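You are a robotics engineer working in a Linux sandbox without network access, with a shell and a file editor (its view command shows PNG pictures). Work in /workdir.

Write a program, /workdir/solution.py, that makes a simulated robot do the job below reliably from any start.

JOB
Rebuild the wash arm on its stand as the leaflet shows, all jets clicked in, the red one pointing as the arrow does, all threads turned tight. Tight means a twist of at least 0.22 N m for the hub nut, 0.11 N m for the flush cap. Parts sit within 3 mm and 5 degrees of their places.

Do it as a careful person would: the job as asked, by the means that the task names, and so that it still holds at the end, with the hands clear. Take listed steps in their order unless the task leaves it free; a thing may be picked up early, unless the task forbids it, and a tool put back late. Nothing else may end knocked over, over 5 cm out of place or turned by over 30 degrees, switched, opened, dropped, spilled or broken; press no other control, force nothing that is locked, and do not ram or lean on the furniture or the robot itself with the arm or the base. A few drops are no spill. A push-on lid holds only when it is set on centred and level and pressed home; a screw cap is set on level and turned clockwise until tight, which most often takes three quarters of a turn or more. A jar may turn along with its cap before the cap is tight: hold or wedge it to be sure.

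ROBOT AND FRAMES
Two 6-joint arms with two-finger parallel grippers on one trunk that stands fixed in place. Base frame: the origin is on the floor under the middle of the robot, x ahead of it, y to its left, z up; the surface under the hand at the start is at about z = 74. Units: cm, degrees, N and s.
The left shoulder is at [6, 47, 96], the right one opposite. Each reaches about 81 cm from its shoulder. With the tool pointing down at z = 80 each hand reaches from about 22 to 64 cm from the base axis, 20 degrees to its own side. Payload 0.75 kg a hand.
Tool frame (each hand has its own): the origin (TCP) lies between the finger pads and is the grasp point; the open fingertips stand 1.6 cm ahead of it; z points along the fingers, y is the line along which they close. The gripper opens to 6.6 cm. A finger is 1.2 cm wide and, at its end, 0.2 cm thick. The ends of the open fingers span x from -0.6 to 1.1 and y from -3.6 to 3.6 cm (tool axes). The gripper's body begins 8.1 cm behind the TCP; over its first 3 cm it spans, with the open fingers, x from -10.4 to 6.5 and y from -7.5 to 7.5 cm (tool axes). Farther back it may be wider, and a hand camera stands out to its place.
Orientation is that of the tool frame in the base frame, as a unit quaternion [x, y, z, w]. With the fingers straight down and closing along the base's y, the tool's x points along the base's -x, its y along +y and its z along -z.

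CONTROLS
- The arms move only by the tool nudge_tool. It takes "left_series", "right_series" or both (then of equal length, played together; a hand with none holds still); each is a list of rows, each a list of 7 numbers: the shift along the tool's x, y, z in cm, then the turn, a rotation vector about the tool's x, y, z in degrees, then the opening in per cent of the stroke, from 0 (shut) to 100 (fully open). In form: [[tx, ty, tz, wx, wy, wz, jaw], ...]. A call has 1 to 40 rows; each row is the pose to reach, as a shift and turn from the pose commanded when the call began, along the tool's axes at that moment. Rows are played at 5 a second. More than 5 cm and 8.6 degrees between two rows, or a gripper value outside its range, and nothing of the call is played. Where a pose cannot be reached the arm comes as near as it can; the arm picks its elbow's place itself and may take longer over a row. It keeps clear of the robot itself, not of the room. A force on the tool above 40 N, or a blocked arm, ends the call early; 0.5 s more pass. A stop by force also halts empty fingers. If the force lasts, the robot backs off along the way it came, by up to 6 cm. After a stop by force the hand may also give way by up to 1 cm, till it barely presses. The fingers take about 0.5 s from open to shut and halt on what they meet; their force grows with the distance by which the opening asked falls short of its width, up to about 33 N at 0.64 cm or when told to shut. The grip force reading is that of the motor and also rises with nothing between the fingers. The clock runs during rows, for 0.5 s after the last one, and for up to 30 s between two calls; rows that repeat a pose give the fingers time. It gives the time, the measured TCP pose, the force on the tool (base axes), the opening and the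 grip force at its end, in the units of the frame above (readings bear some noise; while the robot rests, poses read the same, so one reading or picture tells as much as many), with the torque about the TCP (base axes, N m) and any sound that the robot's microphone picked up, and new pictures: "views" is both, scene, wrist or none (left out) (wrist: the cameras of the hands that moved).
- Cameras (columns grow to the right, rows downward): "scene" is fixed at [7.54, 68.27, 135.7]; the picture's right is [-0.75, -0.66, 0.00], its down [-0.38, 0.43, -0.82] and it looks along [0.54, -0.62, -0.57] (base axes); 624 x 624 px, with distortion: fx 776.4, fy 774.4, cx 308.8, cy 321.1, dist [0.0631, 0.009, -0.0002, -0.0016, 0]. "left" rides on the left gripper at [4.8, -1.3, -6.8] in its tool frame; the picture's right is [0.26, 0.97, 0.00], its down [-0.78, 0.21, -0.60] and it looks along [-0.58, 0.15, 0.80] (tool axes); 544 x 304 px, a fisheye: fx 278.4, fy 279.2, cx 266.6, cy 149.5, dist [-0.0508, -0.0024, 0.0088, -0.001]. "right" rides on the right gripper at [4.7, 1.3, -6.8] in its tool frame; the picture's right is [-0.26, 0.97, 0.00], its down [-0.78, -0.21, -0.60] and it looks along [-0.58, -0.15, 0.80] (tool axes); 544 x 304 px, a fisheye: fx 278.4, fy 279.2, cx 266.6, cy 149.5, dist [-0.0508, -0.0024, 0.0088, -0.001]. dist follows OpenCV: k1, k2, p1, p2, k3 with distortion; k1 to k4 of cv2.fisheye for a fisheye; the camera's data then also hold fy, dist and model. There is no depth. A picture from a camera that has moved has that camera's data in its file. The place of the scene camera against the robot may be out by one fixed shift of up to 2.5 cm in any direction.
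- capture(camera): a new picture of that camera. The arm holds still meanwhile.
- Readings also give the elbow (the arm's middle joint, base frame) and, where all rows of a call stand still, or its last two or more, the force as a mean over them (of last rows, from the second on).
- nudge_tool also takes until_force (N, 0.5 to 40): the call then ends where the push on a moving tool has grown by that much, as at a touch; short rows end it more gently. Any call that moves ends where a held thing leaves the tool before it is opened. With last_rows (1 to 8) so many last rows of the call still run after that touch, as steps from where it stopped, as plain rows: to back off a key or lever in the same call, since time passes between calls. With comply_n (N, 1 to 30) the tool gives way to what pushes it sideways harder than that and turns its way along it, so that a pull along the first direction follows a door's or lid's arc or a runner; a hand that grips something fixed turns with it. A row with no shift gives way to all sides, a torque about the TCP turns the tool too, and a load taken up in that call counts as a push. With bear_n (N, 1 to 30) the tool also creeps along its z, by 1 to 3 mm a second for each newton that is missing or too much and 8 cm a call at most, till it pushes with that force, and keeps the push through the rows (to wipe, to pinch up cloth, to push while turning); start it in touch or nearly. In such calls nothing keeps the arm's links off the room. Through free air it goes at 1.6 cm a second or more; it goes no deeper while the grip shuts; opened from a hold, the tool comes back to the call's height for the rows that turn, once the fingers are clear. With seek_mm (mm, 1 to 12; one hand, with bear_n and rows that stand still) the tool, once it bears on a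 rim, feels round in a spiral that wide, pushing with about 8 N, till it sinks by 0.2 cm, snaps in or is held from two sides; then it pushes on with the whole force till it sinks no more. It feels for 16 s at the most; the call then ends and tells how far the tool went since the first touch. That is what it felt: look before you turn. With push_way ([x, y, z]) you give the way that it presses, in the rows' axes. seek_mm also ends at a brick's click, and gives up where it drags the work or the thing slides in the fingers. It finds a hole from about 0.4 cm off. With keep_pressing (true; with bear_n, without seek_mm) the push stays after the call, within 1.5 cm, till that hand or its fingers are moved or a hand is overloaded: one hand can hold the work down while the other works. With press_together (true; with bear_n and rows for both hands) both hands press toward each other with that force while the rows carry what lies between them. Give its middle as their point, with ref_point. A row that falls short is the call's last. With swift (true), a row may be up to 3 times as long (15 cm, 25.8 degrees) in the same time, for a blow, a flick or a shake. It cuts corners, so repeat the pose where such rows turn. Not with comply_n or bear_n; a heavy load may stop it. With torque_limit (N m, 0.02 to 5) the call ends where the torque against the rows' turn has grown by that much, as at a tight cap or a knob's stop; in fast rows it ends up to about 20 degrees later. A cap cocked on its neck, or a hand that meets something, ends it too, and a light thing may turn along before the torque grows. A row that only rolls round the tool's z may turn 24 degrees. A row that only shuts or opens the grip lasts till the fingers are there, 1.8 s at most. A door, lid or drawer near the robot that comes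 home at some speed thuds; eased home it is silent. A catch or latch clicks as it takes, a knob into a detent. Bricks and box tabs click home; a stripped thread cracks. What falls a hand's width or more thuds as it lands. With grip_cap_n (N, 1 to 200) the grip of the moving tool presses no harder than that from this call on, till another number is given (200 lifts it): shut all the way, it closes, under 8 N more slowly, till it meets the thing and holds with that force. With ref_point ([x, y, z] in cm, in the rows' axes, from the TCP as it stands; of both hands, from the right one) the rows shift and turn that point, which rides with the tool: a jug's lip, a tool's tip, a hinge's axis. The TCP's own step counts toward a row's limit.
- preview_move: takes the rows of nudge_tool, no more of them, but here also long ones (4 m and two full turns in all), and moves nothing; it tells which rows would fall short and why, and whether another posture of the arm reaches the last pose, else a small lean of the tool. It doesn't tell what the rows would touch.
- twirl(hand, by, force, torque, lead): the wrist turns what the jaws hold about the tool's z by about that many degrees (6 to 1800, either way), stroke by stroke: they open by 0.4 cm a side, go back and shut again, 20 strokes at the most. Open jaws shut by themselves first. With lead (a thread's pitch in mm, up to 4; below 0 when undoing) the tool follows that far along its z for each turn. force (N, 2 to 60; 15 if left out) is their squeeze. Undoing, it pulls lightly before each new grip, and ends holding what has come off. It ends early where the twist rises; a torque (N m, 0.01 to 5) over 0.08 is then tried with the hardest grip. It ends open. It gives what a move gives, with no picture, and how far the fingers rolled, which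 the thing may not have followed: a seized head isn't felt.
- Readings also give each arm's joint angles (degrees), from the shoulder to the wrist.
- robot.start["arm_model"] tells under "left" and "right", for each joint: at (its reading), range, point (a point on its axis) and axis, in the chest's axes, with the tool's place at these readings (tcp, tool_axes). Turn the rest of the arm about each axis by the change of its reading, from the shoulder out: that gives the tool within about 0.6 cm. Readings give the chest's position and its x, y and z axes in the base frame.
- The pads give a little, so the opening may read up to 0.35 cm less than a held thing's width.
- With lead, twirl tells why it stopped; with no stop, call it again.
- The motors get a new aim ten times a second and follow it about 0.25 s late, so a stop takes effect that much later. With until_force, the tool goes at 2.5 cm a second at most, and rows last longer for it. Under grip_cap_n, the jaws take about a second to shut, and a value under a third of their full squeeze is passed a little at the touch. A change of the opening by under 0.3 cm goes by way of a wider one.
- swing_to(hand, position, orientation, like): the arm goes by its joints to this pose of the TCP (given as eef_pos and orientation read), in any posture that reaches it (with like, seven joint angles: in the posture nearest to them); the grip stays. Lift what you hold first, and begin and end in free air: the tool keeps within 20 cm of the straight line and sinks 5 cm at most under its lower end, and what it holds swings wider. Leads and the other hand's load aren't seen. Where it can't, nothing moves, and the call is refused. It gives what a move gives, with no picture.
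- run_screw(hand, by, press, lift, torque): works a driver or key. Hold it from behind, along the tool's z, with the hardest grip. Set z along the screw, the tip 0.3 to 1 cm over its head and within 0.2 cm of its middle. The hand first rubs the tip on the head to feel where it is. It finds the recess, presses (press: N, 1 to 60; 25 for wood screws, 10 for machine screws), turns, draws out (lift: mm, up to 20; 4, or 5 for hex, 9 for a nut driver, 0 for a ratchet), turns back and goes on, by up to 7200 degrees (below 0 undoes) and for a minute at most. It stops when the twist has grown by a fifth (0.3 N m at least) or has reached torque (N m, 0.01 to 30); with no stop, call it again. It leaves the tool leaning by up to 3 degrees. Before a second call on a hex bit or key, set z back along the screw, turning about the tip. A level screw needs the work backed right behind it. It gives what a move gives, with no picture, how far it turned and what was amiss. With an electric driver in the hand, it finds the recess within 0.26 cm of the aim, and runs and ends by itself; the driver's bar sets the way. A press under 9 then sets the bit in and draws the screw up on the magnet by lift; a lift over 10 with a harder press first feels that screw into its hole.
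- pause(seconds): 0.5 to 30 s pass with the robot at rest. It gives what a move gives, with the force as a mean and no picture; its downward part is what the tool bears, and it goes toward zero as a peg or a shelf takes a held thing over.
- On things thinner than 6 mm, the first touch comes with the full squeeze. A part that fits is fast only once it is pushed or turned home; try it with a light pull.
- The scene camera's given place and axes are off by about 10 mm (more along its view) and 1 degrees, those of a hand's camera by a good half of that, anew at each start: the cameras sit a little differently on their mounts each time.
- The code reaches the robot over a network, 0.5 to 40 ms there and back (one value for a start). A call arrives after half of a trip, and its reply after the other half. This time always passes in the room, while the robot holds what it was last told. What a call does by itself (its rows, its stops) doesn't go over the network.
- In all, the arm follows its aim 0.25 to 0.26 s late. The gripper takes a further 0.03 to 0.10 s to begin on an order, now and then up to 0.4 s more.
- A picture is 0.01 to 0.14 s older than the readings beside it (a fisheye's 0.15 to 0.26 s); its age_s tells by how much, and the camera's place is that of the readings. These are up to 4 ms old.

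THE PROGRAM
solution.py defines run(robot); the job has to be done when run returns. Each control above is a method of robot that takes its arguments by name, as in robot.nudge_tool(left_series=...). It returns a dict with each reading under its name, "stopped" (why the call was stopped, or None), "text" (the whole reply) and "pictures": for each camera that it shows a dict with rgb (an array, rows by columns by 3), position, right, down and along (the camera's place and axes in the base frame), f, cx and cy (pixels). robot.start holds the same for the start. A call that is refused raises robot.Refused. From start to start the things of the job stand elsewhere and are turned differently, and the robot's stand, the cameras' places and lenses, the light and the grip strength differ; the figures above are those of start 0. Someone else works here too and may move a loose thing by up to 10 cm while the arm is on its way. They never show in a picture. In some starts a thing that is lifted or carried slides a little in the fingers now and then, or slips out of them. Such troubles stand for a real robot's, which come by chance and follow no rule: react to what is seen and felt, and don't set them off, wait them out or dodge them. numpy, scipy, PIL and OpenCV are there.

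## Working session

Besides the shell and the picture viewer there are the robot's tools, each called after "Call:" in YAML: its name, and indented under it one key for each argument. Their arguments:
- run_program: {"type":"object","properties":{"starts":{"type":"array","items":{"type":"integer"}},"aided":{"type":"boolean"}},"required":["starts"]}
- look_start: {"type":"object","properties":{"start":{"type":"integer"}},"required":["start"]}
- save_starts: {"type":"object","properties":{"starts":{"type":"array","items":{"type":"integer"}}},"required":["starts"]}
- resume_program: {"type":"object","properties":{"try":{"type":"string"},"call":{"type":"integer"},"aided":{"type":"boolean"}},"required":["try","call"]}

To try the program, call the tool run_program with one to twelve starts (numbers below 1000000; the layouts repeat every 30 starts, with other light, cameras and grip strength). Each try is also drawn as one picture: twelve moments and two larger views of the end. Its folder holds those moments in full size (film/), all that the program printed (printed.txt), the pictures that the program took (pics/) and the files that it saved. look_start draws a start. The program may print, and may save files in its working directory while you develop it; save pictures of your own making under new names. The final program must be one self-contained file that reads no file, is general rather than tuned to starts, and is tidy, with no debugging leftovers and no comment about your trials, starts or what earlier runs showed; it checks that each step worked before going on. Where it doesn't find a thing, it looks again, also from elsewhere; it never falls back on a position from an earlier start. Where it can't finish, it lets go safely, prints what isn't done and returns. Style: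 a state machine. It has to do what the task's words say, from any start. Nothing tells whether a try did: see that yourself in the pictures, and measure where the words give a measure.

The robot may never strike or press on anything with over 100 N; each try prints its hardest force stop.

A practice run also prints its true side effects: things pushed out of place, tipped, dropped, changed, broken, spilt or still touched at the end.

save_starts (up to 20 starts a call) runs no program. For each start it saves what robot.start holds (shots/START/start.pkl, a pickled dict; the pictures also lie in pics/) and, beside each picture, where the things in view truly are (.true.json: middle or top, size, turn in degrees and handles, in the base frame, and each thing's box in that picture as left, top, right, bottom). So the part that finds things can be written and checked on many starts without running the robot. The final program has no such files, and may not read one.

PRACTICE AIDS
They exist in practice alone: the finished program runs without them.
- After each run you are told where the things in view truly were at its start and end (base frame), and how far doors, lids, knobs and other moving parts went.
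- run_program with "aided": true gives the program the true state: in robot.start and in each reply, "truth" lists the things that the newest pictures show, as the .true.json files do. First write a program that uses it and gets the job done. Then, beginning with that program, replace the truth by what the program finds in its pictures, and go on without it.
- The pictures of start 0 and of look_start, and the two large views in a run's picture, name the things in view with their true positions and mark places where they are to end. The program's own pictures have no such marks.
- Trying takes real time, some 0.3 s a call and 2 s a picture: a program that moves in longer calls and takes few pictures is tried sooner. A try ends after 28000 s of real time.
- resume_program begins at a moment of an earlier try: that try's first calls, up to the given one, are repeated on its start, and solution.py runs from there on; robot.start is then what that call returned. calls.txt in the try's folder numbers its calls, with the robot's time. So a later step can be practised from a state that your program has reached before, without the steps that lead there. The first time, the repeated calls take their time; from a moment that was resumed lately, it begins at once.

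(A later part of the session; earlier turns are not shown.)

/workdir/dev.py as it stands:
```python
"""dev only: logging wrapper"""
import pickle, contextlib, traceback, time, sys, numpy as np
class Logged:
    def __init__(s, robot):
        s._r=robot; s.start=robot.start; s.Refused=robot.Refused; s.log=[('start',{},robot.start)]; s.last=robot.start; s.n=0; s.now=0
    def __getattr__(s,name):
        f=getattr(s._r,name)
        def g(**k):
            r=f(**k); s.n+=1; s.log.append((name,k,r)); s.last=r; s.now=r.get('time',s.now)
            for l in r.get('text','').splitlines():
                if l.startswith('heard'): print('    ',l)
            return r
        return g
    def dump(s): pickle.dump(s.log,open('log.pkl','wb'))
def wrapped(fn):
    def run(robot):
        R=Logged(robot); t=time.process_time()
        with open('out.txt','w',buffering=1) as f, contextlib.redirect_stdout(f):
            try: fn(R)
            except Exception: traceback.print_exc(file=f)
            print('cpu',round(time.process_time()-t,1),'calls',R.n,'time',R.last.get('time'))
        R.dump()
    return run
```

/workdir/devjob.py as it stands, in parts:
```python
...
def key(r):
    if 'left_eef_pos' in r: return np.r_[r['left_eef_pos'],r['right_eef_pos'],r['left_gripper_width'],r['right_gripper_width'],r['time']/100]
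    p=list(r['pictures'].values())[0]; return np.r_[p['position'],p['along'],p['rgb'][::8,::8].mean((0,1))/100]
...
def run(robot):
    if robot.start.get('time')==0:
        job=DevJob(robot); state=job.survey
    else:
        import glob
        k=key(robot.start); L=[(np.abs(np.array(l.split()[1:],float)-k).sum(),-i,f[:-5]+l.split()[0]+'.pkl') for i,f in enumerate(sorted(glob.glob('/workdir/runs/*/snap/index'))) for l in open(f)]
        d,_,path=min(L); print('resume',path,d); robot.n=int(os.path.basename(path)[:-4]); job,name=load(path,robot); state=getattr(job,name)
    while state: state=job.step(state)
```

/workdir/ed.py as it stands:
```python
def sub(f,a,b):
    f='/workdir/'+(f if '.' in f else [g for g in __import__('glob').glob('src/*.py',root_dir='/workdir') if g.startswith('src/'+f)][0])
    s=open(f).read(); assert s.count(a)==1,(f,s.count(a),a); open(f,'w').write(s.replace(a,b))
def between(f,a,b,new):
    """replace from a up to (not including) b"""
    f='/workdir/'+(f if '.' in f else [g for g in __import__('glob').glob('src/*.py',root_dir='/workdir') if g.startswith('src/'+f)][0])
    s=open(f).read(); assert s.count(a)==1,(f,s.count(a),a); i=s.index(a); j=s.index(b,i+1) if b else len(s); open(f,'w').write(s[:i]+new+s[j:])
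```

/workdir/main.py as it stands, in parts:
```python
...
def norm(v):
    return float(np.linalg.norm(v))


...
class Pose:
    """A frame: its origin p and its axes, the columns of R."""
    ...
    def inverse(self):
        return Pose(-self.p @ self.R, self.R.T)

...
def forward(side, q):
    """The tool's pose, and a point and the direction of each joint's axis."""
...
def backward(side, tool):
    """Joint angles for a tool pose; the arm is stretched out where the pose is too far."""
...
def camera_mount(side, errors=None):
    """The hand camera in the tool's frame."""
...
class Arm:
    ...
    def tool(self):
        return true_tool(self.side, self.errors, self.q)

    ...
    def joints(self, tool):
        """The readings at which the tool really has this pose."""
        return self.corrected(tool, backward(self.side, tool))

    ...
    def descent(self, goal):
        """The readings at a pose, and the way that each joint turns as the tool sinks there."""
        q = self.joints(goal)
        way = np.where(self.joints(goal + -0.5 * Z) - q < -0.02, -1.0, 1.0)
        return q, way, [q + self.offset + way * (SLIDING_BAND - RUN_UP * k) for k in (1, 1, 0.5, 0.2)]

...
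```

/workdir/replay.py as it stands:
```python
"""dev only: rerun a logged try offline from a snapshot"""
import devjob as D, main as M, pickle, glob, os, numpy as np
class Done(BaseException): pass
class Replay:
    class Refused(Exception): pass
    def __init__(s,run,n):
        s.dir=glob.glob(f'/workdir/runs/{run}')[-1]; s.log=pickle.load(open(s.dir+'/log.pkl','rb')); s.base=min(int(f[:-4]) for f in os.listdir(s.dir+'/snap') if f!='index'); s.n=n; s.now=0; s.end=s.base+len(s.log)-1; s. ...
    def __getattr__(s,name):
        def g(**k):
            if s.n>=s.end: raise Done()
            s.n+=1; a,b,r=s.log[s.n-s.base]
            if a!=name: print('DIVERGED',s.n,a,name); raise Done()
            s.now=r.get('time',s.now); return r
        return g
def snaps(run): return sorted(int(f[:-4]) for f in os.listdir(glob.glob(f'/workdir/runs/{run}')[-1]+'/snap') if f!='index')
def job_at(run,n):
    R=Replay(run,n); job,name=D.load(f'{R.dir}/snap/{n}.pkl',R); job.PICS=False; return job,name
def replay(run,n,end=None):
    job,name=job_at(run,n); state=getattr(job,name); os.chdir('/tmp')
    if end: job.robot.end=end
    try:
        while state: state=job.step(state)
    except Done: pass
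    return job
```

```bash
cd /workdir && python3 - <<'EOF'
from ed import *
sub('dev.py',"s.last=r; s.now","s.last=r if 'left_eef_pos' in r else s.last; s.now")
sub('devjob.py',"print('resume',path,d);","print('resume',path,d); assert d<.1;")
from replay import *
for run in ('019_start30','019_start32','019_start36'):
    R=Replay(run,0); t=''.join(' '.join(map(str,[n,*D.key(R.log[n-(R.log[n][0]=='capture')][2])]))+'\n' for n in snaps(run)); open(R.dir+'/snap/index','w').write(t)
EOF
rm -rf runs/020_start36/snap runs/021_start36/snap
cat > o.sh <<'EOF'
#!/bin/bash
# o.sh [run] : compact trace
d=$(ls -d /workdir/runs/${1:-}* | tail -1); echo $d; cut -c1-${W:-140} $d/out.txt | grep -v "\] choose\|\] recover\|\] plan_\|^    [a-z ]* \[.*\] tilt .* yaw"
EOF
chmod +x o.sh
```

```text
(no output)
```

Call:
resume_program:
  try: "019_start36"
  call: 224

```text
start 36: the program ran to its end; ended at 400 s after 0 calls; force stops 0; side effects: none; picture: runs/022_start36/film.png
truly, at the start (base frame, cm): service stand middle [41.7, 1.8, 78.7], turned -68.0 degrees; bearing bush middle [59.8, 1.2, 75.5], turned 66.0 degrees; wash arm middle [57.3, 30.5, 77.1], turned 4.0 degrees; thrust washer middle [54.5, 16.4, 74.4], turned -32.0 degrees; hub nut middle [60.3, 15.1, 75.0], turned 169.0 degrees; flush cap middle [58.6, -16.9, 75.1], turned 116.0 degrees; flush cap middle [59.2, -24.6, 75.9], turned 24.0 degrees; spray jet middle [59.6, -9.6, 75.4], turned -51.0 degrees; spray jet middle [35.4, -25.0, 75.4], turned 13.0 degrees; spray jet middle [41.3, -17.8, 75.4], turned -81.0 degrees; spray jet middle [57.8, -43.2, 75.4], turned 117.0 degrees; spray jet middle [64.8, 5.3, 75.4], turned 16.0 degrees; drive jet middle [36.3, -14.9, 75.4], turned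 -128.0 degrees; jet board middle [52.0, -31.0, 74.9], turned -90.0 degrees; arm board middle [56.7, 33.6, 74.7], turned -92.0 degrees
truly, at the end (base frame, cm): service stand middle [30.7, -3.4, 78.7], turned -67.0 degrees; bearing bush middle [30.7, -3.4, 78.9], turned 52.0 degrees; wash arm middle [30.7, -3.3, 80.0], turned -67.0 degrees; thrust washer middle [54.5, 16.4, 74.4], turned -32.0 degrees; hub nut middle [60.3, 15.1, 75.0], turned 169.0 degrees; flush cap middle [58.6, -16.9, 75.1], turned 116.0 degrees; flush cap middle [59.2, -24.6, 75.9], turned 24.0 degrees; spray jet middle [59.6, -9.6, 75.4], turned -51.0 degrees; spray jet middle [35.4, -25.0, 75.4], turned 13.0 degrees; spray jet middle [41.3, -17.8, 75.4], turned -81.0 degrees; spray jet middle [57.8, -43.2, 75.4], turned 117.0 degrees; spray jet middle [64.8, 5.3, 75.4], turned 16.0 degrees; drive jet middle [28.0, -23.1, 75.4], turned 0.0 degrees; jet board middle [52.0, -31.0, 74.9], turned -90.0 degrees
```

```bash
cd /workdir; ./o.sh | head -150
```

```text
/workdir/runs/022_start36
resume /workdir/runs/019_start36/snap/224.pkl 0.12100000000000666
Traceback (most recent call last):
  File "/workdir/dev.py", line 19, in run
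    try: fn(R)
         ~~^^^
  File "/workdir/devjob.py", line 95, in run
    d,_,path=min(L); print('resume',path,d); assert d<.1; robot.n=int(os.path.basename(path)[:-4]); job,name=load(path,robot); state=getattr
                                                    ^^^^
AssertionError
cpu 0.0 calls 0 time 400.5
```

```bash
cd /workdir && sed -i 's/assert d<.1;/assert d<.5;/' devjob.py
```

```text
(no output)
```

Call:
resume_program:
  try: "019_start36"
  call: 224

```text
start 36: the program ran to its end; ended at 832 s after 193 calls; force stops 0; side effects: none; picture: runs/023_start36/film.png
truly, at the start (base frame, cm): service stand middle [41.7, 1.8, 78.7], turned -68.0 degrees; bearing bush middle [59.8, 1.2, 75.5], turned 66.0 degrees; wash arm middle [57.3, 30.5, 77.1], turned 4.0 degrees; thrust washer middle [54.5, 16.4, 74.4], turned -32.0 degrees; hub nut middle [60.3, 15.1, 75.0], turned 169.0 degrees; flush cap middle [58.6, -16.9, 75.1], turned 116.0 degrees; flush cap middle [59.2, -24.6, 75.9], turned 24.0 degrees; spray jet middle [59.6, -9.6, 75.4], turned -51.0 degrees; spray jet middle [35.4, -25.0, 75.4], turned 13.0 degrees; spray jet middle [41.3, -17.8, 75.4], turned -81.0 degrees; spray jet middle [57.8, -43.2, 75.4], turned 117.0 degrees; spray jet middle [64.8, 5.3, 75.4], turned 16.0 degrees; drive jet middle [36.3, -14.9, 75.4], turned -128.0 degrees; jet board middle [52.0, -31.0, 74.9], turned -90.0 degrees; arm board middle [56.7, 33.6, 74.7], turned -92.0 degrees
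truly, at the end (base frame, cm): service stand middle [30.7, -3.4, 78.7], turned -67.0 degrees; bearing bush middle [30.7, -3.4, 78.9], turned 52.0 degrees; wash arm middle [30.7, -3.3, 80.0], turned -67.0 degrees; thrust washer middle [30.7, -3.5, 81.5], turned -60.0 degrees; hub nut middle [30.7, -3.4, 82.9], turned -3.0 degrees; flush cap middle [58.3, -16.5, 75.1], turned 118.0 degrees; flush cap middle [59.2, -24.6, 75.9], turned 24.0 degrees; spray jet middle [59.6, -9.6, 75.4], turned -51.0 degrees; spray jet middle [35.4, -25.0, 75.4], turned 13.0 degrees; spray jet middle [41.3, -17.8, 75.4], turned -81.0 degrees; spray jet middle [57.8, -43.2, 75.4], turned 117.0 degrees; spray jet middle [64.8, 5.3, 75.4], turned 16.0 degrees; drive jet middle [28.0, -23.1, 75.4], turned 0.0 degrees; jet board middle [52.0, -31.0, 74.9], turned -90.0 degrees; arm board middle [56.7, 33.6, 74.7], turned -92.0 degrees
```

```bash
cd /workdir; ./o.sh | head -170
```

```text
/workdir/runs/023_start36
resume /workdir/runs/019_start36/snap/224.pkl 0.12100000000000666
    plan left thrust washer [54.31 16.51 74.34] tilt 0 lean 0 cost 6.0 open 4.7 q [-32.  59.  52.   0.  69. 158.] insert  cpu 3.1
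[224 t=0] pick thrust washer 0.0 l
    #227 part 0.67/0.73 d [0.02 0.05 0.11] tilt 0.6
    land n4 miss [-0.09 -0.03 -0.1 ]
    #234 part 0.58/0.70 d [ 0.   -0.03 -0.03] tilt 0.9
    sink miss [-0.   -0.06 -0.08]
    grip 0.00 -> 3.02 [53.96 16.67 75.85] 
    #239 held 0.67 [0.42 0.   1.8 ] d [0.04 0.   0.  ] [ 0.3  0.2 -0. ]
[239 t=427.1] insert thrust washer 0.0 l
    #242 held 0.72 [ 0.44 -0.    1.77] d [ 0.01 -0.   -0.03] [ 0.1  1.1 -0. ]
    #242 stand 0.53 d [ 0.03  0.01 -0.02] z 74.07 dyaw 0.0 tilt 0.3
    land n4 miss [ 0.   -0.08 -0.1 ]
    #249 held 0.68 [ 0.44 -0.01  1.76] d [-0.   -0.01 -0.01] [ 0.1 -0.4 -0. ]
    #249 stand 0.65 d [ 0.04 -0.04 -0.06] z 74.00 dyaw -0.2 tilt 0.1
    land n4 miss [ 0.07 -0.09 -0.09]
    #255 held 0.70 [ 0.44 -0.02  1.75] d [ 0.01 -0.01 -0.01] [ 0.2 -0.  -0. ]
    #255 stand 0.62 d [-0.   -0.02  0.04] z 74.04 dyaw 0.0 tilt 0.1
    land n4 miss [ 0.03  0.15 -0.22]
    #261 held 0.66 [ 0.44 -0.01  1.76] d [-0.    0.01  0.01] [-0.2 -0.1  0. ]
    #261 stand 0.67 d [-0.02  0.04 -0.02] z 74.02 dyaw -0.0 tilt 0.2
    land n4 miss [-0.09 -0.18  0.04]
    #267 held 0.67 [ 0.44 -0.01  1.76] d [0. 0. 0.] [-0.  0.  0.]
    #267 stand 0.66 d [ 0.01 -0.03  0.02] z 74.04 dyaw -0.0 tilt 0.0
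    sink miss [-0.11 -0.01 -0.2 ]
[268 t=466.9] lower thrust washer 0.0 l
    grip 4.04 -> 4.08 [30.39 -3.27 83.16] 
[271 t=471.3] check thrust washer 0.0 l
    #274 stand 0.64 d [-0.01  0.05  0.04] z 74.04 dyaw 0.1 tilt 0.1
    offsets thrust washer 0 [ 0.13  0.21  0.94 -0.02  0.68]
    plan left hub nut [60.13 15.31 74.94] tilt 0 lean 15 cost 7.4 open 4.9 q [ -29.   60.   50.   -5.   55. -161.] put_down True cpu 2.3
[274 t=474.5] pick hub nut 0.0 l
    #278 part 0.65/0.78 d [-0.    0.03 -0.01] tilt 0.3
    land n4 miss [-0.02 -0.15 -0.14]
    #285 part 0.56/0.73 d [0.   0.02 0.04] tilt 0.7
    sink miss [ 0.14 -0.05  0.16]
    grip 0.00 -> 3.15 [59.63 15.84 75.78] 
    #290 held 0.56 [0.39 0.04 1.88] d [0.16 0.04 0.  ] [-0.3  2.1 -0. ]
[290 t=506.1] put_down hub nut 0.0 l
    #293 held 0.58 [0.38 0.06 1.89] d [-0.01  0.02  0.01] [-0.4 -0.3 -0. ]
    land n1 miss [ 0.04 -0.05 -0.02]
    sink miss [-0.05  0.07 -0.31]
    grip 4.24 -> 4.25 [41.62 -2.27 75.7 ] 
    plan right hub nut [41.5  -3.   74.95] tilt 0 lean 0 cost 1.8 open 4.9 q [51. 58. 53.  0. 69. 91.] insert  cpu 0.5
[298 t=518.3] pick hub nut 0.0 l
    #302 part 0.55/0.74 d [ 0.03 -0.2  -0.06] tilt 0.3
    land n1 miss [-0.03 -0.01  0.02]
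    #306 part 0.53/0.73 d [-0.    0.05  0.08] tilt 0.6
    sink miss [0.14 0.15 0.22]
    grip 0.00 -> 3.26 [41.65 -3.53 75.86] 
    #311 held 0.50 [0.41 0.01 1.9 ] d [0.04 0.01 0.06] [ 0.2 -2.8  0. ]
[311 t=541.9] insert hub nut 0.0 r
    #315 held 0.59 [0.44 0.02 1.86] d [ 0.04  0.01 -0.04] [-0.1  0.6  0. ]
    #315 stand 0.66 d [-0.05 -0.11  0.04] z 74.08 dyaw 0.0 tilt 0.3
    land n3 miss [0.01 0.03 0.05]
    #321 held 0.58 [0.41 0.01 1.92] d [-0.03 -0.02  0.06] [-0.4  2.5 -0. ]
    #321 stand 0.65 d [ 0.02 -0.01 -0.01] z 74.08 dyaw 0.0 tilt 0.2
    land n4 miss [ 0.06 -0.01  0.04]
    #327 held 0.57 [0.42 0.01 1.9 ] d [ 0.01  0.01 -0.01] [-0.4  0.1  0. ]
    #327 stand 0.65 d [-0.   -0.02  0.02] z 74.10 dyaw 0.0 tilt 0.2
    land n2 miss [-0.04 -0.03  0.03]
    #331 held 0.56 [0.42 0.01 1.91] d [-0. -0.  0.] [ 0.  -0.1 -0. ]
    #331 stand 0.63 d [-0.01  0.01 -0.03] z 74.06 dyaw -0.1 tilt 0.1
    sink miss [-0.06 -0.05 -0.34]
    land n1 miss [ 0.01  0.01 -0.09]
    #336 held 0.57 [0.42 0.01 1.91] d [ 0.  0. -0.] [-0.1  0.2  0. ]
    #336 stand 0.62 d [0.01 0.02 0.  ] z 74.07 dyaw 0.0 tilt 0.1
    sink miss [-0.06 -0.05  0.09]
[337 t=581.0] screw hub nut 0.0 r
    play {'torque_limit': 0.12} None q6 150 Tz 0.04 w 3.23 [30.56 -3.76 84.44]
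    grip 4.64 -> 4.62 [30.55 -3.78 84.45] 
    grip 0.00 -> 3.30 [30.31 -3.54 84.7 ] 
    play {'torque_limit': 0.12} None q6 149 Tz 0.13 w 3.30 [30.52 -3.63 84.52]
    grip 4.64 -> 4.68 [30.51 -3.65 84.53] 
    grip 0.00 -> 3.24 [30.32 -3.51 84.57] 
    play {'torque_limit': 0.12} None q6 149 Tz 0.08 w 3.23 [30.55 -3.63 84.41]
    grip 4.64 -> 4.64 [30.56 -3.65 84.41] 
    grip 0.00 -> 3.17 [30.11 -3.64 84.42] 
    play {'torque_limit': 0.12} None q6 149 Tz 0.02 w 3.17 [30.57 -3.88 84.25]
    grip 4.64 -> 4.68 [30.57 -3.9  84.26] 
    grip 0.00 -> 3.25 [30.35 -3.51 84.34] 
    play {'torque_limit': 0.12} None q6 149 Tz 0.08 w 3.24 [30.56 -3.62 84.2 ]
    grip 4.64 -> 4.65 [30.56 -3.63 84.21] 
    grip 0.00 -> 3.29 [30.24 -3.56 84.15] 
    play {'torque_limit': 0.12} None q6 149 Tz 0.08 w 3.29 [30.55 -3.7  83.99]
    grip 4.64 -> 4.67 [30.55 -3.71 84.  ] 
    grip 0.00 -> 3.13 [30.17 -3.65 83.96] 
    play {'torque_limit': 0.12} None q6 149 Tz 0.06 w 3.13 [30.57 -3.85 83.79]
    grip 4.64 -> 4.65 [30.57 -3.89 83.81] 
    grip 0.00 -> 3.28 [30.31 -3.53 83.97] 
    play {'torque_limit': 0.12} stopped in row 12 (right hand): the torque grew by the amount asked; the commanded pose is now the measured 
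    step q6 -71.4 Tz 0.18 w 3.24
    step q6 -68.4 Tz 0.12 w 3.24
    step q6 -65.6 Tz 0.19 w 3.24
    step q6 -63.1 Tz 0.25 w 3.24
    step q6 -60.1 Tz 0.27 w 3.24
    step q6 -57.2 Tz 0.29 w 3.22
    step q6 -53.4 Tz 0.16 w 3.19
    step q6 -51.2 Tz 0.27 w 3.15
    step q6 -48.8 Tz 0.38 w 3.15
    step q6 -46.1 Tz 0.43 w 3.15
    grip 4.24 -> 4.30 [30.46 -3.08 84.01] 
[394 t=785.5] check hub nut 0.0 r
    #397 stand 0.74 d [-0.01 -0.04  0.1 ] z 74.10 dyaw -0.0 tilt 0.1
    offsets hub nut 0 [ 0.07 -0.1   1.18  0.04  0.64]
    plan right flush cap [ 58.57 -16.88  75.02] tilt 0 lean 10 cost 5.2 open 4.3 q [ 28.  60.  50.   6.  62. 146.] put_down True cpu 3.1
[397 t=788.9] pick flush cap -14.3 r
    #400 part 0.67/0.76 d [-0.04 -0.02  0.06] tilt 0.3
    land n2 miss [-0.07 -0.01 -0.04]
    #405 part 0.58/0.70 d [0.02 0.02 0.03] tilt 0.2
    sink miss [0.38 0.18 0.45]
    grip 0.00 -> 2.59 [ 58.06 -17.47  75.68] 
    #410 held 0.61 [ 0.65 -0.    1.67] d [ 0.17 -0.   -0.04] [ 1.  -1.4  0.2]
[410 t=813.5] put_down flush cap -14.3 r
flush cap, put_down: there is no place for the flush cap
[412 t=819.2] put_down flush cap -14.3 r
flush cap, put_down: there is no place for the flush cap
[414 t=822.0] put_down flush cap -14.3 r
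flush cap, put_down: there is no place for the flush cap
[416 t=824.7] put_down flush cap -14.3 r
flush cap, put_down: there is no place for the flush cap
[416 t=824.7] give_up flush cap -14.3 r
Not done: flush cap, flush cap, spray jet, spray jet, spray jet, spray jet, spray jet, drive jet
[416 t=824.7] finish flush cap -14.3 r
     heard: thud
cpu 16.1 calls 417 time 831.5
```

```bash
cd /workdir && cat > t10.py <<'EOF'
from replay import *
import sys, io, contextlib
f=M.Arm.sink; out=[]
def sink(s,b):
    q0=s.q.copy(); c0=s.command.copy(); f(s,b); g=s.joints(b)
    out.append('SINK %s want %s moved %s | c0-q0 %s c-q %s'%(s.side[0],g-q0,s.q-q0,c0-q0,s.command-s.q))
M.Arm.sink=sink
def land(self, goal, tolerance=0.08, tries=4):
        for attempt in range(tries):
            q, way, run_up = self.descent(goal)
            self.run(run_up + [q + self.offset + way * M.SLIDING_BAND] * 2)
            out.append('  land %d way %s c-q %s miss %s'%(attempt,''.join('+-'[int(w<0)] for w in way),self.command-self.q,q-self.q))
            self.offset = self.offset + np.clip(q - self.q, -1, 1) * (0.6 if attempt else 0.9)
            miss = goal.p - self.tool.p
            if M.norm(miss[:2]) < tolerance and abs(miss[2]) < 1.8 * tolerance:
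                break
M.Arm.land=land
with contextlib.redirect_stdout(io.StringIO()):
    replay('023_start36',224,411)
print('\n'.join(out))
EOF
export OMP_NUM_THREADS=1 OPENBLAS_NUM_THREADS=1; python3 t10.py
```

```text
  land 0 way ++++-+ c-q [-0.05  0.06 -0.31  0.2  -0.19 -0.09] miss [-0.08  0.21 -0.7   0.1   0.39 -0.14]
  land 1 way ++++-+ c-q [ 0.    0.3  -0.57  0.44 -0.07  0.18] miss [ 0.04  0.26 -0.33  0.25  0.16  0.25]
  land 2 way ++++-+ c-q [ 0.04  0.09 -0.12  0.44 -0.2  -0.19] miss [ 0.05 -0.1   0.32  0.1  -0.07 -0.26]
  land 3 way ++++-+ c-q [-0.02  0.09  0.05  0.29 -0.4   0.1 ] miss [-0.03 -0.04  0.3  -0.12 -0.22  0.18]
SINK l want [-0.14  0.71  0.67  0.13 -1.61  0.9 ] moved [-0.01  0.68  0.56 -0.09 -1.32  0.76] | c0-q0 [-0.03  0.11 -0.05  0.28 -0.31  0.09] c-q [-0.02  0.47 -0.62  0.37  0.04  0.17]
  land 0 way ++++-+ c-q [ 0.11  0.05  0.1   0.33 -0.36  0.17] miss [ 0.06  0.02 -0.11  0.21  0.09  0.09]
  land 1 way ++++-+ c-q [ 0.01 -0.2   0.6   0.2  -0.78  0.14] miss [-0.1  -0.24  0.49 -0.11 -0.41 -0.02]
  land 2 way ++++-+ c-q [ 0.02 -0.51  0.86  0.13 -0.83  0.06] miss [-0.03 -0.41  0.46 -0.11 -0.21 -0.09]
  land 3 way ++++-+ c-q [-0.04 -0.    0.22  0.3  -0.53 -0.07] miss [-0.07  0.34 -0.46  0.13  0.21 -0.17]
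  land 0 way ++++-+ c-q [-0.07 -0.58  1.2   0.15 -0.95 -0.06] miss [-0.05 -0.44  0.79 -0.1  -0.33 -0.06]
  land 1 way ++++-+ c-q [ 0.1  -0.05  0.5   0.23 -0.76 -0.03] miss [ 0.16  0.48 -0.62  0.06  0.15  0.03]
  land 2 way ++++-+ c-q [ 0.09  0.05  0.27  0.18 -0.54  0.01] miss [ 0.05  0.29 -0.47 -0.02  0.28  0.05]
  land 3 way ++++-+ c-q [ 0.07  0.31 -0.1   0.25 -0.46  0.48] miss [-0.    0.38 -0.56  0.06  0.19  0.49]
  land 0 way ++++-+ c-q [ 0.04  0.46 -0.54  0.21 -0.09  0.14] miss [-0.03  0.3  -0.66 -0.01  0.45 -0.15]
  land 1 way ++++-+ c-q [ 0.03 -0.04  0.41  0.37 -0.62  0.32] miss [-0.01 -0.47  0.88  0.16 -0.49  0.16]
  land 2 way ++++-+ c-q [-0.05  0.08 -0.02  0.21 -0.27 -0.09] miss [-0.08 -0.07 -0.08 -0.09  0.16 -0.34]
  land 3 way ++++-+ c-q [ 0.08 -0.06  0.76  0.24 -0.83 -0.01] miss [ 0.1  -0.17  0.75 -0.01 -0.5  -0.06]
  land 0 way ++++-+ c-q [ 0.19 -0.18  0.62  0.07 -0.76  0.26] miss [ 0.14 -0.19  0.16 -0.18 -0.13  0.25]
  land 1 way ++++-+ c-q [ 0.07  0.07 -0.03  0.15 -0.24  0.11] miss [-0.1   0.23 -0.64  0.07  0.51 -0.12]
  land 2 way ++++-+ c-q [ 0.07 -0.13  0.52  0.11 -0.61 -0.02] miss [-0.05 -0.1   0.3  -0.01 -0.17 -0.19]
  land 3 way ++++-+ c-q [-0.08  0.09 -0.01  0.11 -0.45  0.23] miss [-0.16  0.18 -0.42 -0.01  0.1   0.18]
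SINK l want [-0.22  0.72  0.3   0.11 -1.21  0.13] moved [-0.08  0.75 -0.14  0.01 -0.77  0.  ] | c0-q0 [-0.08  0.1  -0.09  0.11 -0.38  0.23] c-q [-0.    0.15  0.05  0.1  -0.66  0.22]
  land 0 way +++--+ c-q [ 0.16 -0.14  0.03  0.08 -0.36  0.34] miss [ 0.11 -0.14 -0.24  0.11  0.13  0.23]
  land 1 way +++--+ c-q [ 0.23  0.1  -0.02 -0.14 -0.34  0.63] miss [ 0.08  0.23 -0.07 -0.21  0.04  0.31]
  land 2 way +++--+ c-q [ 0.19 -0.25  0.04 -0.03 -0.27  0.41] miss [-0.   -0.26  0.03  0.03  0.08 -0.1 ]
  land 3 way +++--+ c-q [ 0.04  0.13 -0.23  0.06 -0.36  0.02] miss [-0.16  0.27 -0.26  0.1  -0.05 -0.43]
SINK l want [ 0.06  1.91 -0.01 -0.68 -2.01  0.35] moved [ 0.06  2.03  0.01 -0.78 -1.74  0.25] | c0-q0 [ 0.04  0.13 -0.28  0.06 -0.31  0.02] c-q [-0.02 -0.11 -0.29  0.3  -0.63 -0.23]
  land 0 way ++---+ c-q [ 0.11 -0.06 -0.19 -0.18 -0.9   0.47] miss [ 0.03 -0.06  0.21 -0.15 -0.44  0.35]
SINK l want [ 0.04  0.61  0.17 -0.2  -1.06  0.45] moved [ 0.13  0.59 -0.4  -0.49 -0.41  0.94] | c0-q0 [ 0.11 -0.06 -0.19 -0.18 -0.9   0.47] c-q [-0.02  0.04  0.2   0.31 -1.34 -0.06]
  land 0 way ++++-+ c-q [-0.04  0.22 -0.2   0.46  0.13 -0.09] miss [-0.11  0.2  -0.44  0.38  0.56 -0.19]
SINK r want [-0.16  1.8  -0.23  0.65 -1.41 -0.54] moved [ 0.01  1.96 -0.09  0.18 -1.22 -0.44] | c0-q0 [-0.05  0.24 -0.31  0.46  0.23 -0.1 ] c-q [-0.06 -0.07 -0.22  0.47 -0.35 -0.37]
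  land 0 way ++++-+ c-q [-0.02  0.1  -0.01  0.68 -0.14 -0.1 ] miss [-0.07  0.05 -0.19  0.54  0.22 -0.16]
  land 1 way ++++-+ c-q [ 0.04  0.21 -0.05  0.71 -0.21 -0.19] miss [ 0.05  0.11 -0.06  0.09 -0.05 -0.1 ]
  land 2 way ++++-+ c-q [ 0.13  0.4  -0.54  0.39  0.42  0.32] miss [ 0.11  0.23 -0.51 -0.28  0.61  0.47]
  land 0 way ++++-+ c-q [ 0.09  0.14 -0.04  0.32 -0.18  0.33] miss [ 0.01 -0.17  0.29 -0.19 -0.36  0.2 ]
  land 1 way ++++-+ c-q [ 0.08  0.57 -0.64  0.66  0.27  0.31] miss [-0.01  0.42 -0.56  0.32  0.41 -0.  ]
  land 2 way ++++-+ c-q [ 0.06  0.23 -0.19  0.59  0.07  0.13] miss [-0.03 -0.17  0.22  0.07 -0.03 -0.18]
  land 3 way ++++-+ c-q [ 0.11  0.21 -0.21  0.29 -0.04  0.1 ] miss [ 0.04 -0.09  0.07 -0.28 -0.13 -0.1 ]
  land 0 way ++++-+ c-q [ 0.02  0.07 -0.07  0.6  -0.02 -0.05] miss [-0.07 -0.18  0.17  0.2  -0.03 -0.2 ]
  land 1 way ++++-+ c-q [ 0.14  0.12 -0.21  0.33  0.27  0.16] miss [ 0.11  0.03 -0.12 -0.25  0.29  0.2 ]
SINK r want [ 0.15  0.76  0.52 -0.32 -1.21  0.29] moved [ 0.03  0.63  0.04 -0.08 -0.59  0.04] | c0-q0 [ 0.17  0.08 -0.21  0.25  0.22  0.23] c-q [ 0.15  0.52 -0.25  0.33  0.16  0.19]
  land 0 way ++++-+ c-q [ 0.05  0.37 -0.31  0.34  0.22  0.28] miss [-0.04  0.31 -0.38  0.1   0.39  0.19]
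SINK r want [-0.14  1.21 -0.11  0.39 -0.66 -0.07] moved [-0.06  1.29 -0.05  0.1  -0.99 -0.12] | c0-q0 [ 0.01  0.33 -0.31  0.43  0.17  0.22] c-q [ 0.07  0.2  -0.26  0.33  0.38  0.34]
  land 0 way ++++-- c-q [-0.06  0.15  0.59 -0.52 -0.19  0.23] miss [-0.12  0.06  0.43 -0.64  0.14  0.29]
  land 1 way ++++-- c-q [ 0.05 -0.17  1.24 -0.68 -0.74  0.37] miss [ 0.1  -0.31  0.69 -0.23 -0.54  0.17]
SINK r want [ 0.1   1.86 -0.14 -0.11 -1.54 -0.1 ] moved [ 0.1   2.1   0.17 -0.11 -1.02  0.02] | c0-q0 [ 0.05 -0.24  1.33 -0.67 -0.86  0.35] c-q [-0.05 -0.35  1.15 -0.56 -1.15  0.33]
```

```bash
cd /workdir && cat > t13.py <<'EOF'
from replay import *
R=Replay('023_start36',224); L=R.log; rows=[]; prev=None
for i,(name,k,r) in enumerate(L[:60]):
    s='left'
    if name=='capture':
        p=r['pictures'].get(s)
        if p:
            u,_,v=np.linalg.svd(np.array([p['right'],p['down'],p['along']]).T); t=M.Pose(p['position'],u@v)@M.camera_mount(s).inverse()
            print(i+224,'cam   ',M.backward(s,t),'pos-fk(j)',t.p-M.forward(s,j)[0].p)
        continue
    pose=M.Pose(r[s+'_eef_pos'],M.Rotation.from_quat(r[s+'_orientation']).as_matrix()); q=M.backward(s,pose); j=np.array(r[s+'_joint angles'])
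    j=np.array([-j[0],j[1],j[3],-j[4],j[5],-j[6]])
    if 12<i<46: print(i+224,name[:5],q,'q-j',q-j,'pos-fk(j)',pose.p-M.forward(s,j)[0].p)
EOF
python3 t13.py
```

```text
227 cam    [-33.51  53.15  52.12   2.93  73.12 157.77] pos-fk(j) [-0.06  0.03 -0.07]
234 cam    [-33.8   57.25  53.24   3.69  67.56 155.72] pos-fk(j) [-0.09  0.04 -0.07]
237 nudge [-33.78  55.22  52.46   3.52  70.74 156.59] q-j [ 0.02  0.02 -0.04 -0.08  0.04 -0.01] pos-fk(j) [-0.01 -0.   -0.  ]
238 pause [-33.83  55.17  52.5    3.69  70.72 156.49] q-j [-0.03 -0.03 -0.    0.09 -0.08 -0.11] pos-fk(j) [ 0.03 -0.02  0.04]
239 cam    [-33.84  55.    52.91   3.62  70.49 156.5 ] pos-fk(j) [-0.06 -0.01 -0.01]
240 nudge [-65.57  46.2   49.51   2.89  82.99 152.53] q-j [ 0.03  0.   -0.09 -0.01  0.19 -0.07] pos-fk(j) [0.01 0.04 0.04]
241 pause [-65.57  46.07  49.75   2.89  82.71 152.53] q-j [ 0.03 -0.13  0.15 -0.01 -0.09 -0.07] pos-fk(j) [0.02 0.03 0.04]
242 cam    [-65.63  45.98  50.02   2.91  82.56 152.51] pos-fk(j) [-0.05  0.04 -0.  ]
243 nudge [-65.2   48.54  50.39   2.13  81.12 152.9 ] q-j [ 0.   -0.06  0.09 -0.07 -0.08 -0.1 ] pos-fk(j) [-0.02 -0.01  0.01]
244 nudge [-65.17  49.31  52.     1.91  78.48 152.99] q-j [ 0.03 -0.09  0.1  -0.09 -0.02 -0.01] pos-fk(j) [-0.01  0.02  0.03]
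245 nudge [-65.01  49.58  51.4    2.23  78.98 153.1 ] q-j [-0.01  0.08 -0.2   0.03  0.18 -0.1 ] pos-fk(j) [ 0.01 -0.01  0.03]
246 nudge [-65.08  49.75  51.43   2.23  78.78 153.17] q-j [ 0.02  0.05 -0.17  0.03  0.08 -0.03] pos-fk(j) [ 0.05 -0.02  0.04]
247 nudge [-65.03  49.    52.35   1.99  78.36 153.25] q-j [-0.03  0.1  -0.15 -0.11  0.16 -0.05] pos-fk(j) [-0.07 -0.02 -0.02]
248 pause [-65.03  48.99  52.42   1.99  78.3  153.25] q-j [-0.03  0.09 -0.08 -0.11  0.1  -0.05] pos-fk(j) [-0.07 -0.01 -0.05]
249 cam    [-65.08  48.79  52.88   2.08  77.93 153.23] pos-fk(j) [-0.1   0.02 -0.09]
250 nudge [-65.04  50.07  50.68   2.23  79.04 153.33] q-j [-0.04  0.07 -0.12 -0.07  0.14 -0.07] pos-fk(j) [-0.06 -0.02 -0.01]
251 nudge [-65.25  49.14  52.09   2.07  78.56 153.24] q-j [ 0.05 -0.06 -0.01 -0.03  0.06  0.04] pos-fk(j) [0.03 0.02 0.06]
252 nudge [-65.15  49.33  51.95   2.15  78.43 153.22] q-j [ 0.05 -0.07  0.05 -0.05  0.03  0.02] pos-fk(j) [0.02 0.03 0.04]
253 nudge [-65.09  49.24  52.03   2.07  78.52 152.78] q-j [ 0.01 -0.06  0.03 -0.03 -0.08 -0.12] pos-fk(j) [ 0.01 -0.02  0.04]
254 pause [-65.05  49.49  51.96   1.98  78.59 152.99] q-j [ 0.05 -0.01 -0.04 -0.12 -0.01  0.09] pos-fk(j) [ 0.02 -0.02  0.03]
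255 cam    [-65.11  49.36  52.25   2.12  78.4  152.83] pos-fk(j) [-0.01  0.01  0.01]
256 nudge [-65.1   49.15  52.44   2.16  77.96 153.35] q-j [-0.   -0.05  0.04 -0.04 -0.04 -0.05] pos-fk(j) [-0.01 -0.01  0.03]
257 nudge [-65.12  49.91  50.89   1.99  78.91 153.04] q-j [-0.02  0.01 -0.01 -0.11  0.01 -0.06] pos-fk(j) [-0.05 -0.02 -0.01]
258 nudge [-65.05  49.51  51.85   2.24  78.25 153.55] q-j [ 0.05  0.01 -0.05 -0.06  0.05 -0.05] pos-fk(j) [0.02 0.01 0.01]
259 nudge [-65.23  49.61  51.02   2.15  78.92 153.26] q-j [-0.03  0.01 -0.08  0.05  0.12 -0.04] pos-fk(j) [-0.01  0.    0.03]
260 pause [-65.22  49.61  51.11   2.15  78.83 153.27] q-j [-0.02  0.01 -0.09  0.05  0.03 -0.03] pos-fk(j) [ 0.01 -0.03  0.04]
261 cam    [-65.28  49.4   51.57   2.17  78.58 153.18] pos-fk(j) [-0.07  0.02  0.  ]
262 nudge [-65.25  49.64  51.62   2.32  78.62 152.98] q-j [-0.05  0.04 -0.08  0.02  0.02 -0.12] pos-fk(j) [-0.03 -0.04  0.  ]
263 nudge [-65.01  49.22  52.42   2.08  77.99 153.35] q-j [-0.01  0.12 -0.18  0.08  0.19 -0.05] pos-fk(j) [ 0.01  0.01 -0.02]
264 nudge [-65.06  49.55  51.49   2.15  78.67 153.42] q-j [ 0.04  0.05 -0.01  0.05  0.07 -0.08] pos-fk(j) [ 0.04  0.05 -0.04]
265 nudge [-64.94  49.27  52.2    2.15  78.4  153.05] q-j [ 0.06  0.07 -0.1  -0.05  0.1  -0.05] pos-fk(j) [ 0.03  0.02 -0.02]
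266 pause [-64.94  49.26  52.27   2.15  78.34 153.06] q-j [ 0.06  0.06 -0.03 -0.05  0.04 -0.04] pos-fk(j) [ 0.03  0.03 -0.05]
267 cam    [-65.01  49.11  52.59   2.24  78.14 153.01] pos-fk(j) [-0.02  0.05 -0.06]
268 nudge [-65.02  50.01  52.14   2.16  77.57 153.06] q-j [-0.02  0.01  0.04 -0.04 -0.03 -0.04] pos-fk(j) [-0.03 -0.01 -0.03]
269 nudge [-65.05  51.31  53.18   2.27  75.14 153.28] q-j [-0.05  0.01 -0.02 -0.03  0.04 -0.02] pos-fk(j) [-0.06 -0.02 -0.  ]
274 cam    [-65.18  48.48  47.99   2.28  83.03 153.35] pos-fk(j) [-0.11  0.03  0.01]
278 cam    [ -30.03   54.91   48.68   -1.89   60.94 -161.28] pos-fk(j) [-0.06  0.   -0.06]
```

```bash
cd /workdir; ls; wc -l src/*.py
```

```text
__pycache__
an1.py
an10.py
an11.py
an12.py
an2.py
an3.py
an4.py
an5.py
an6.py
an7.py
an8.py
an9.py
arm0.py
arm1.py
build.py
cal004.pkl
dev.py
dev0.py
devjob.py
dims.pkl
dims.py
ed.py
fing.pkl
kin.py
main.py
o.sh
off.py
pics
replay.py
runs
sh.py
shots
solution.py
src
start0
survey_dev.py
t1.py
t10.py
t11.py
t12.py
t13.py
t2.py
t3.py
t4.out
t4.py
t5.py
t6.py
t7.py
t8.py
t9.py
tools.py
v
vis.py
  173 src/a_base.py
  142 src/b_camera.py
  195 src/c_arm.py
  195 src/d_shapes.py
  308 src/e_fit.py
  242 src/f_find.py
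  286 src/g_plan.py
  492 src/h_job.py
 2033 total
```

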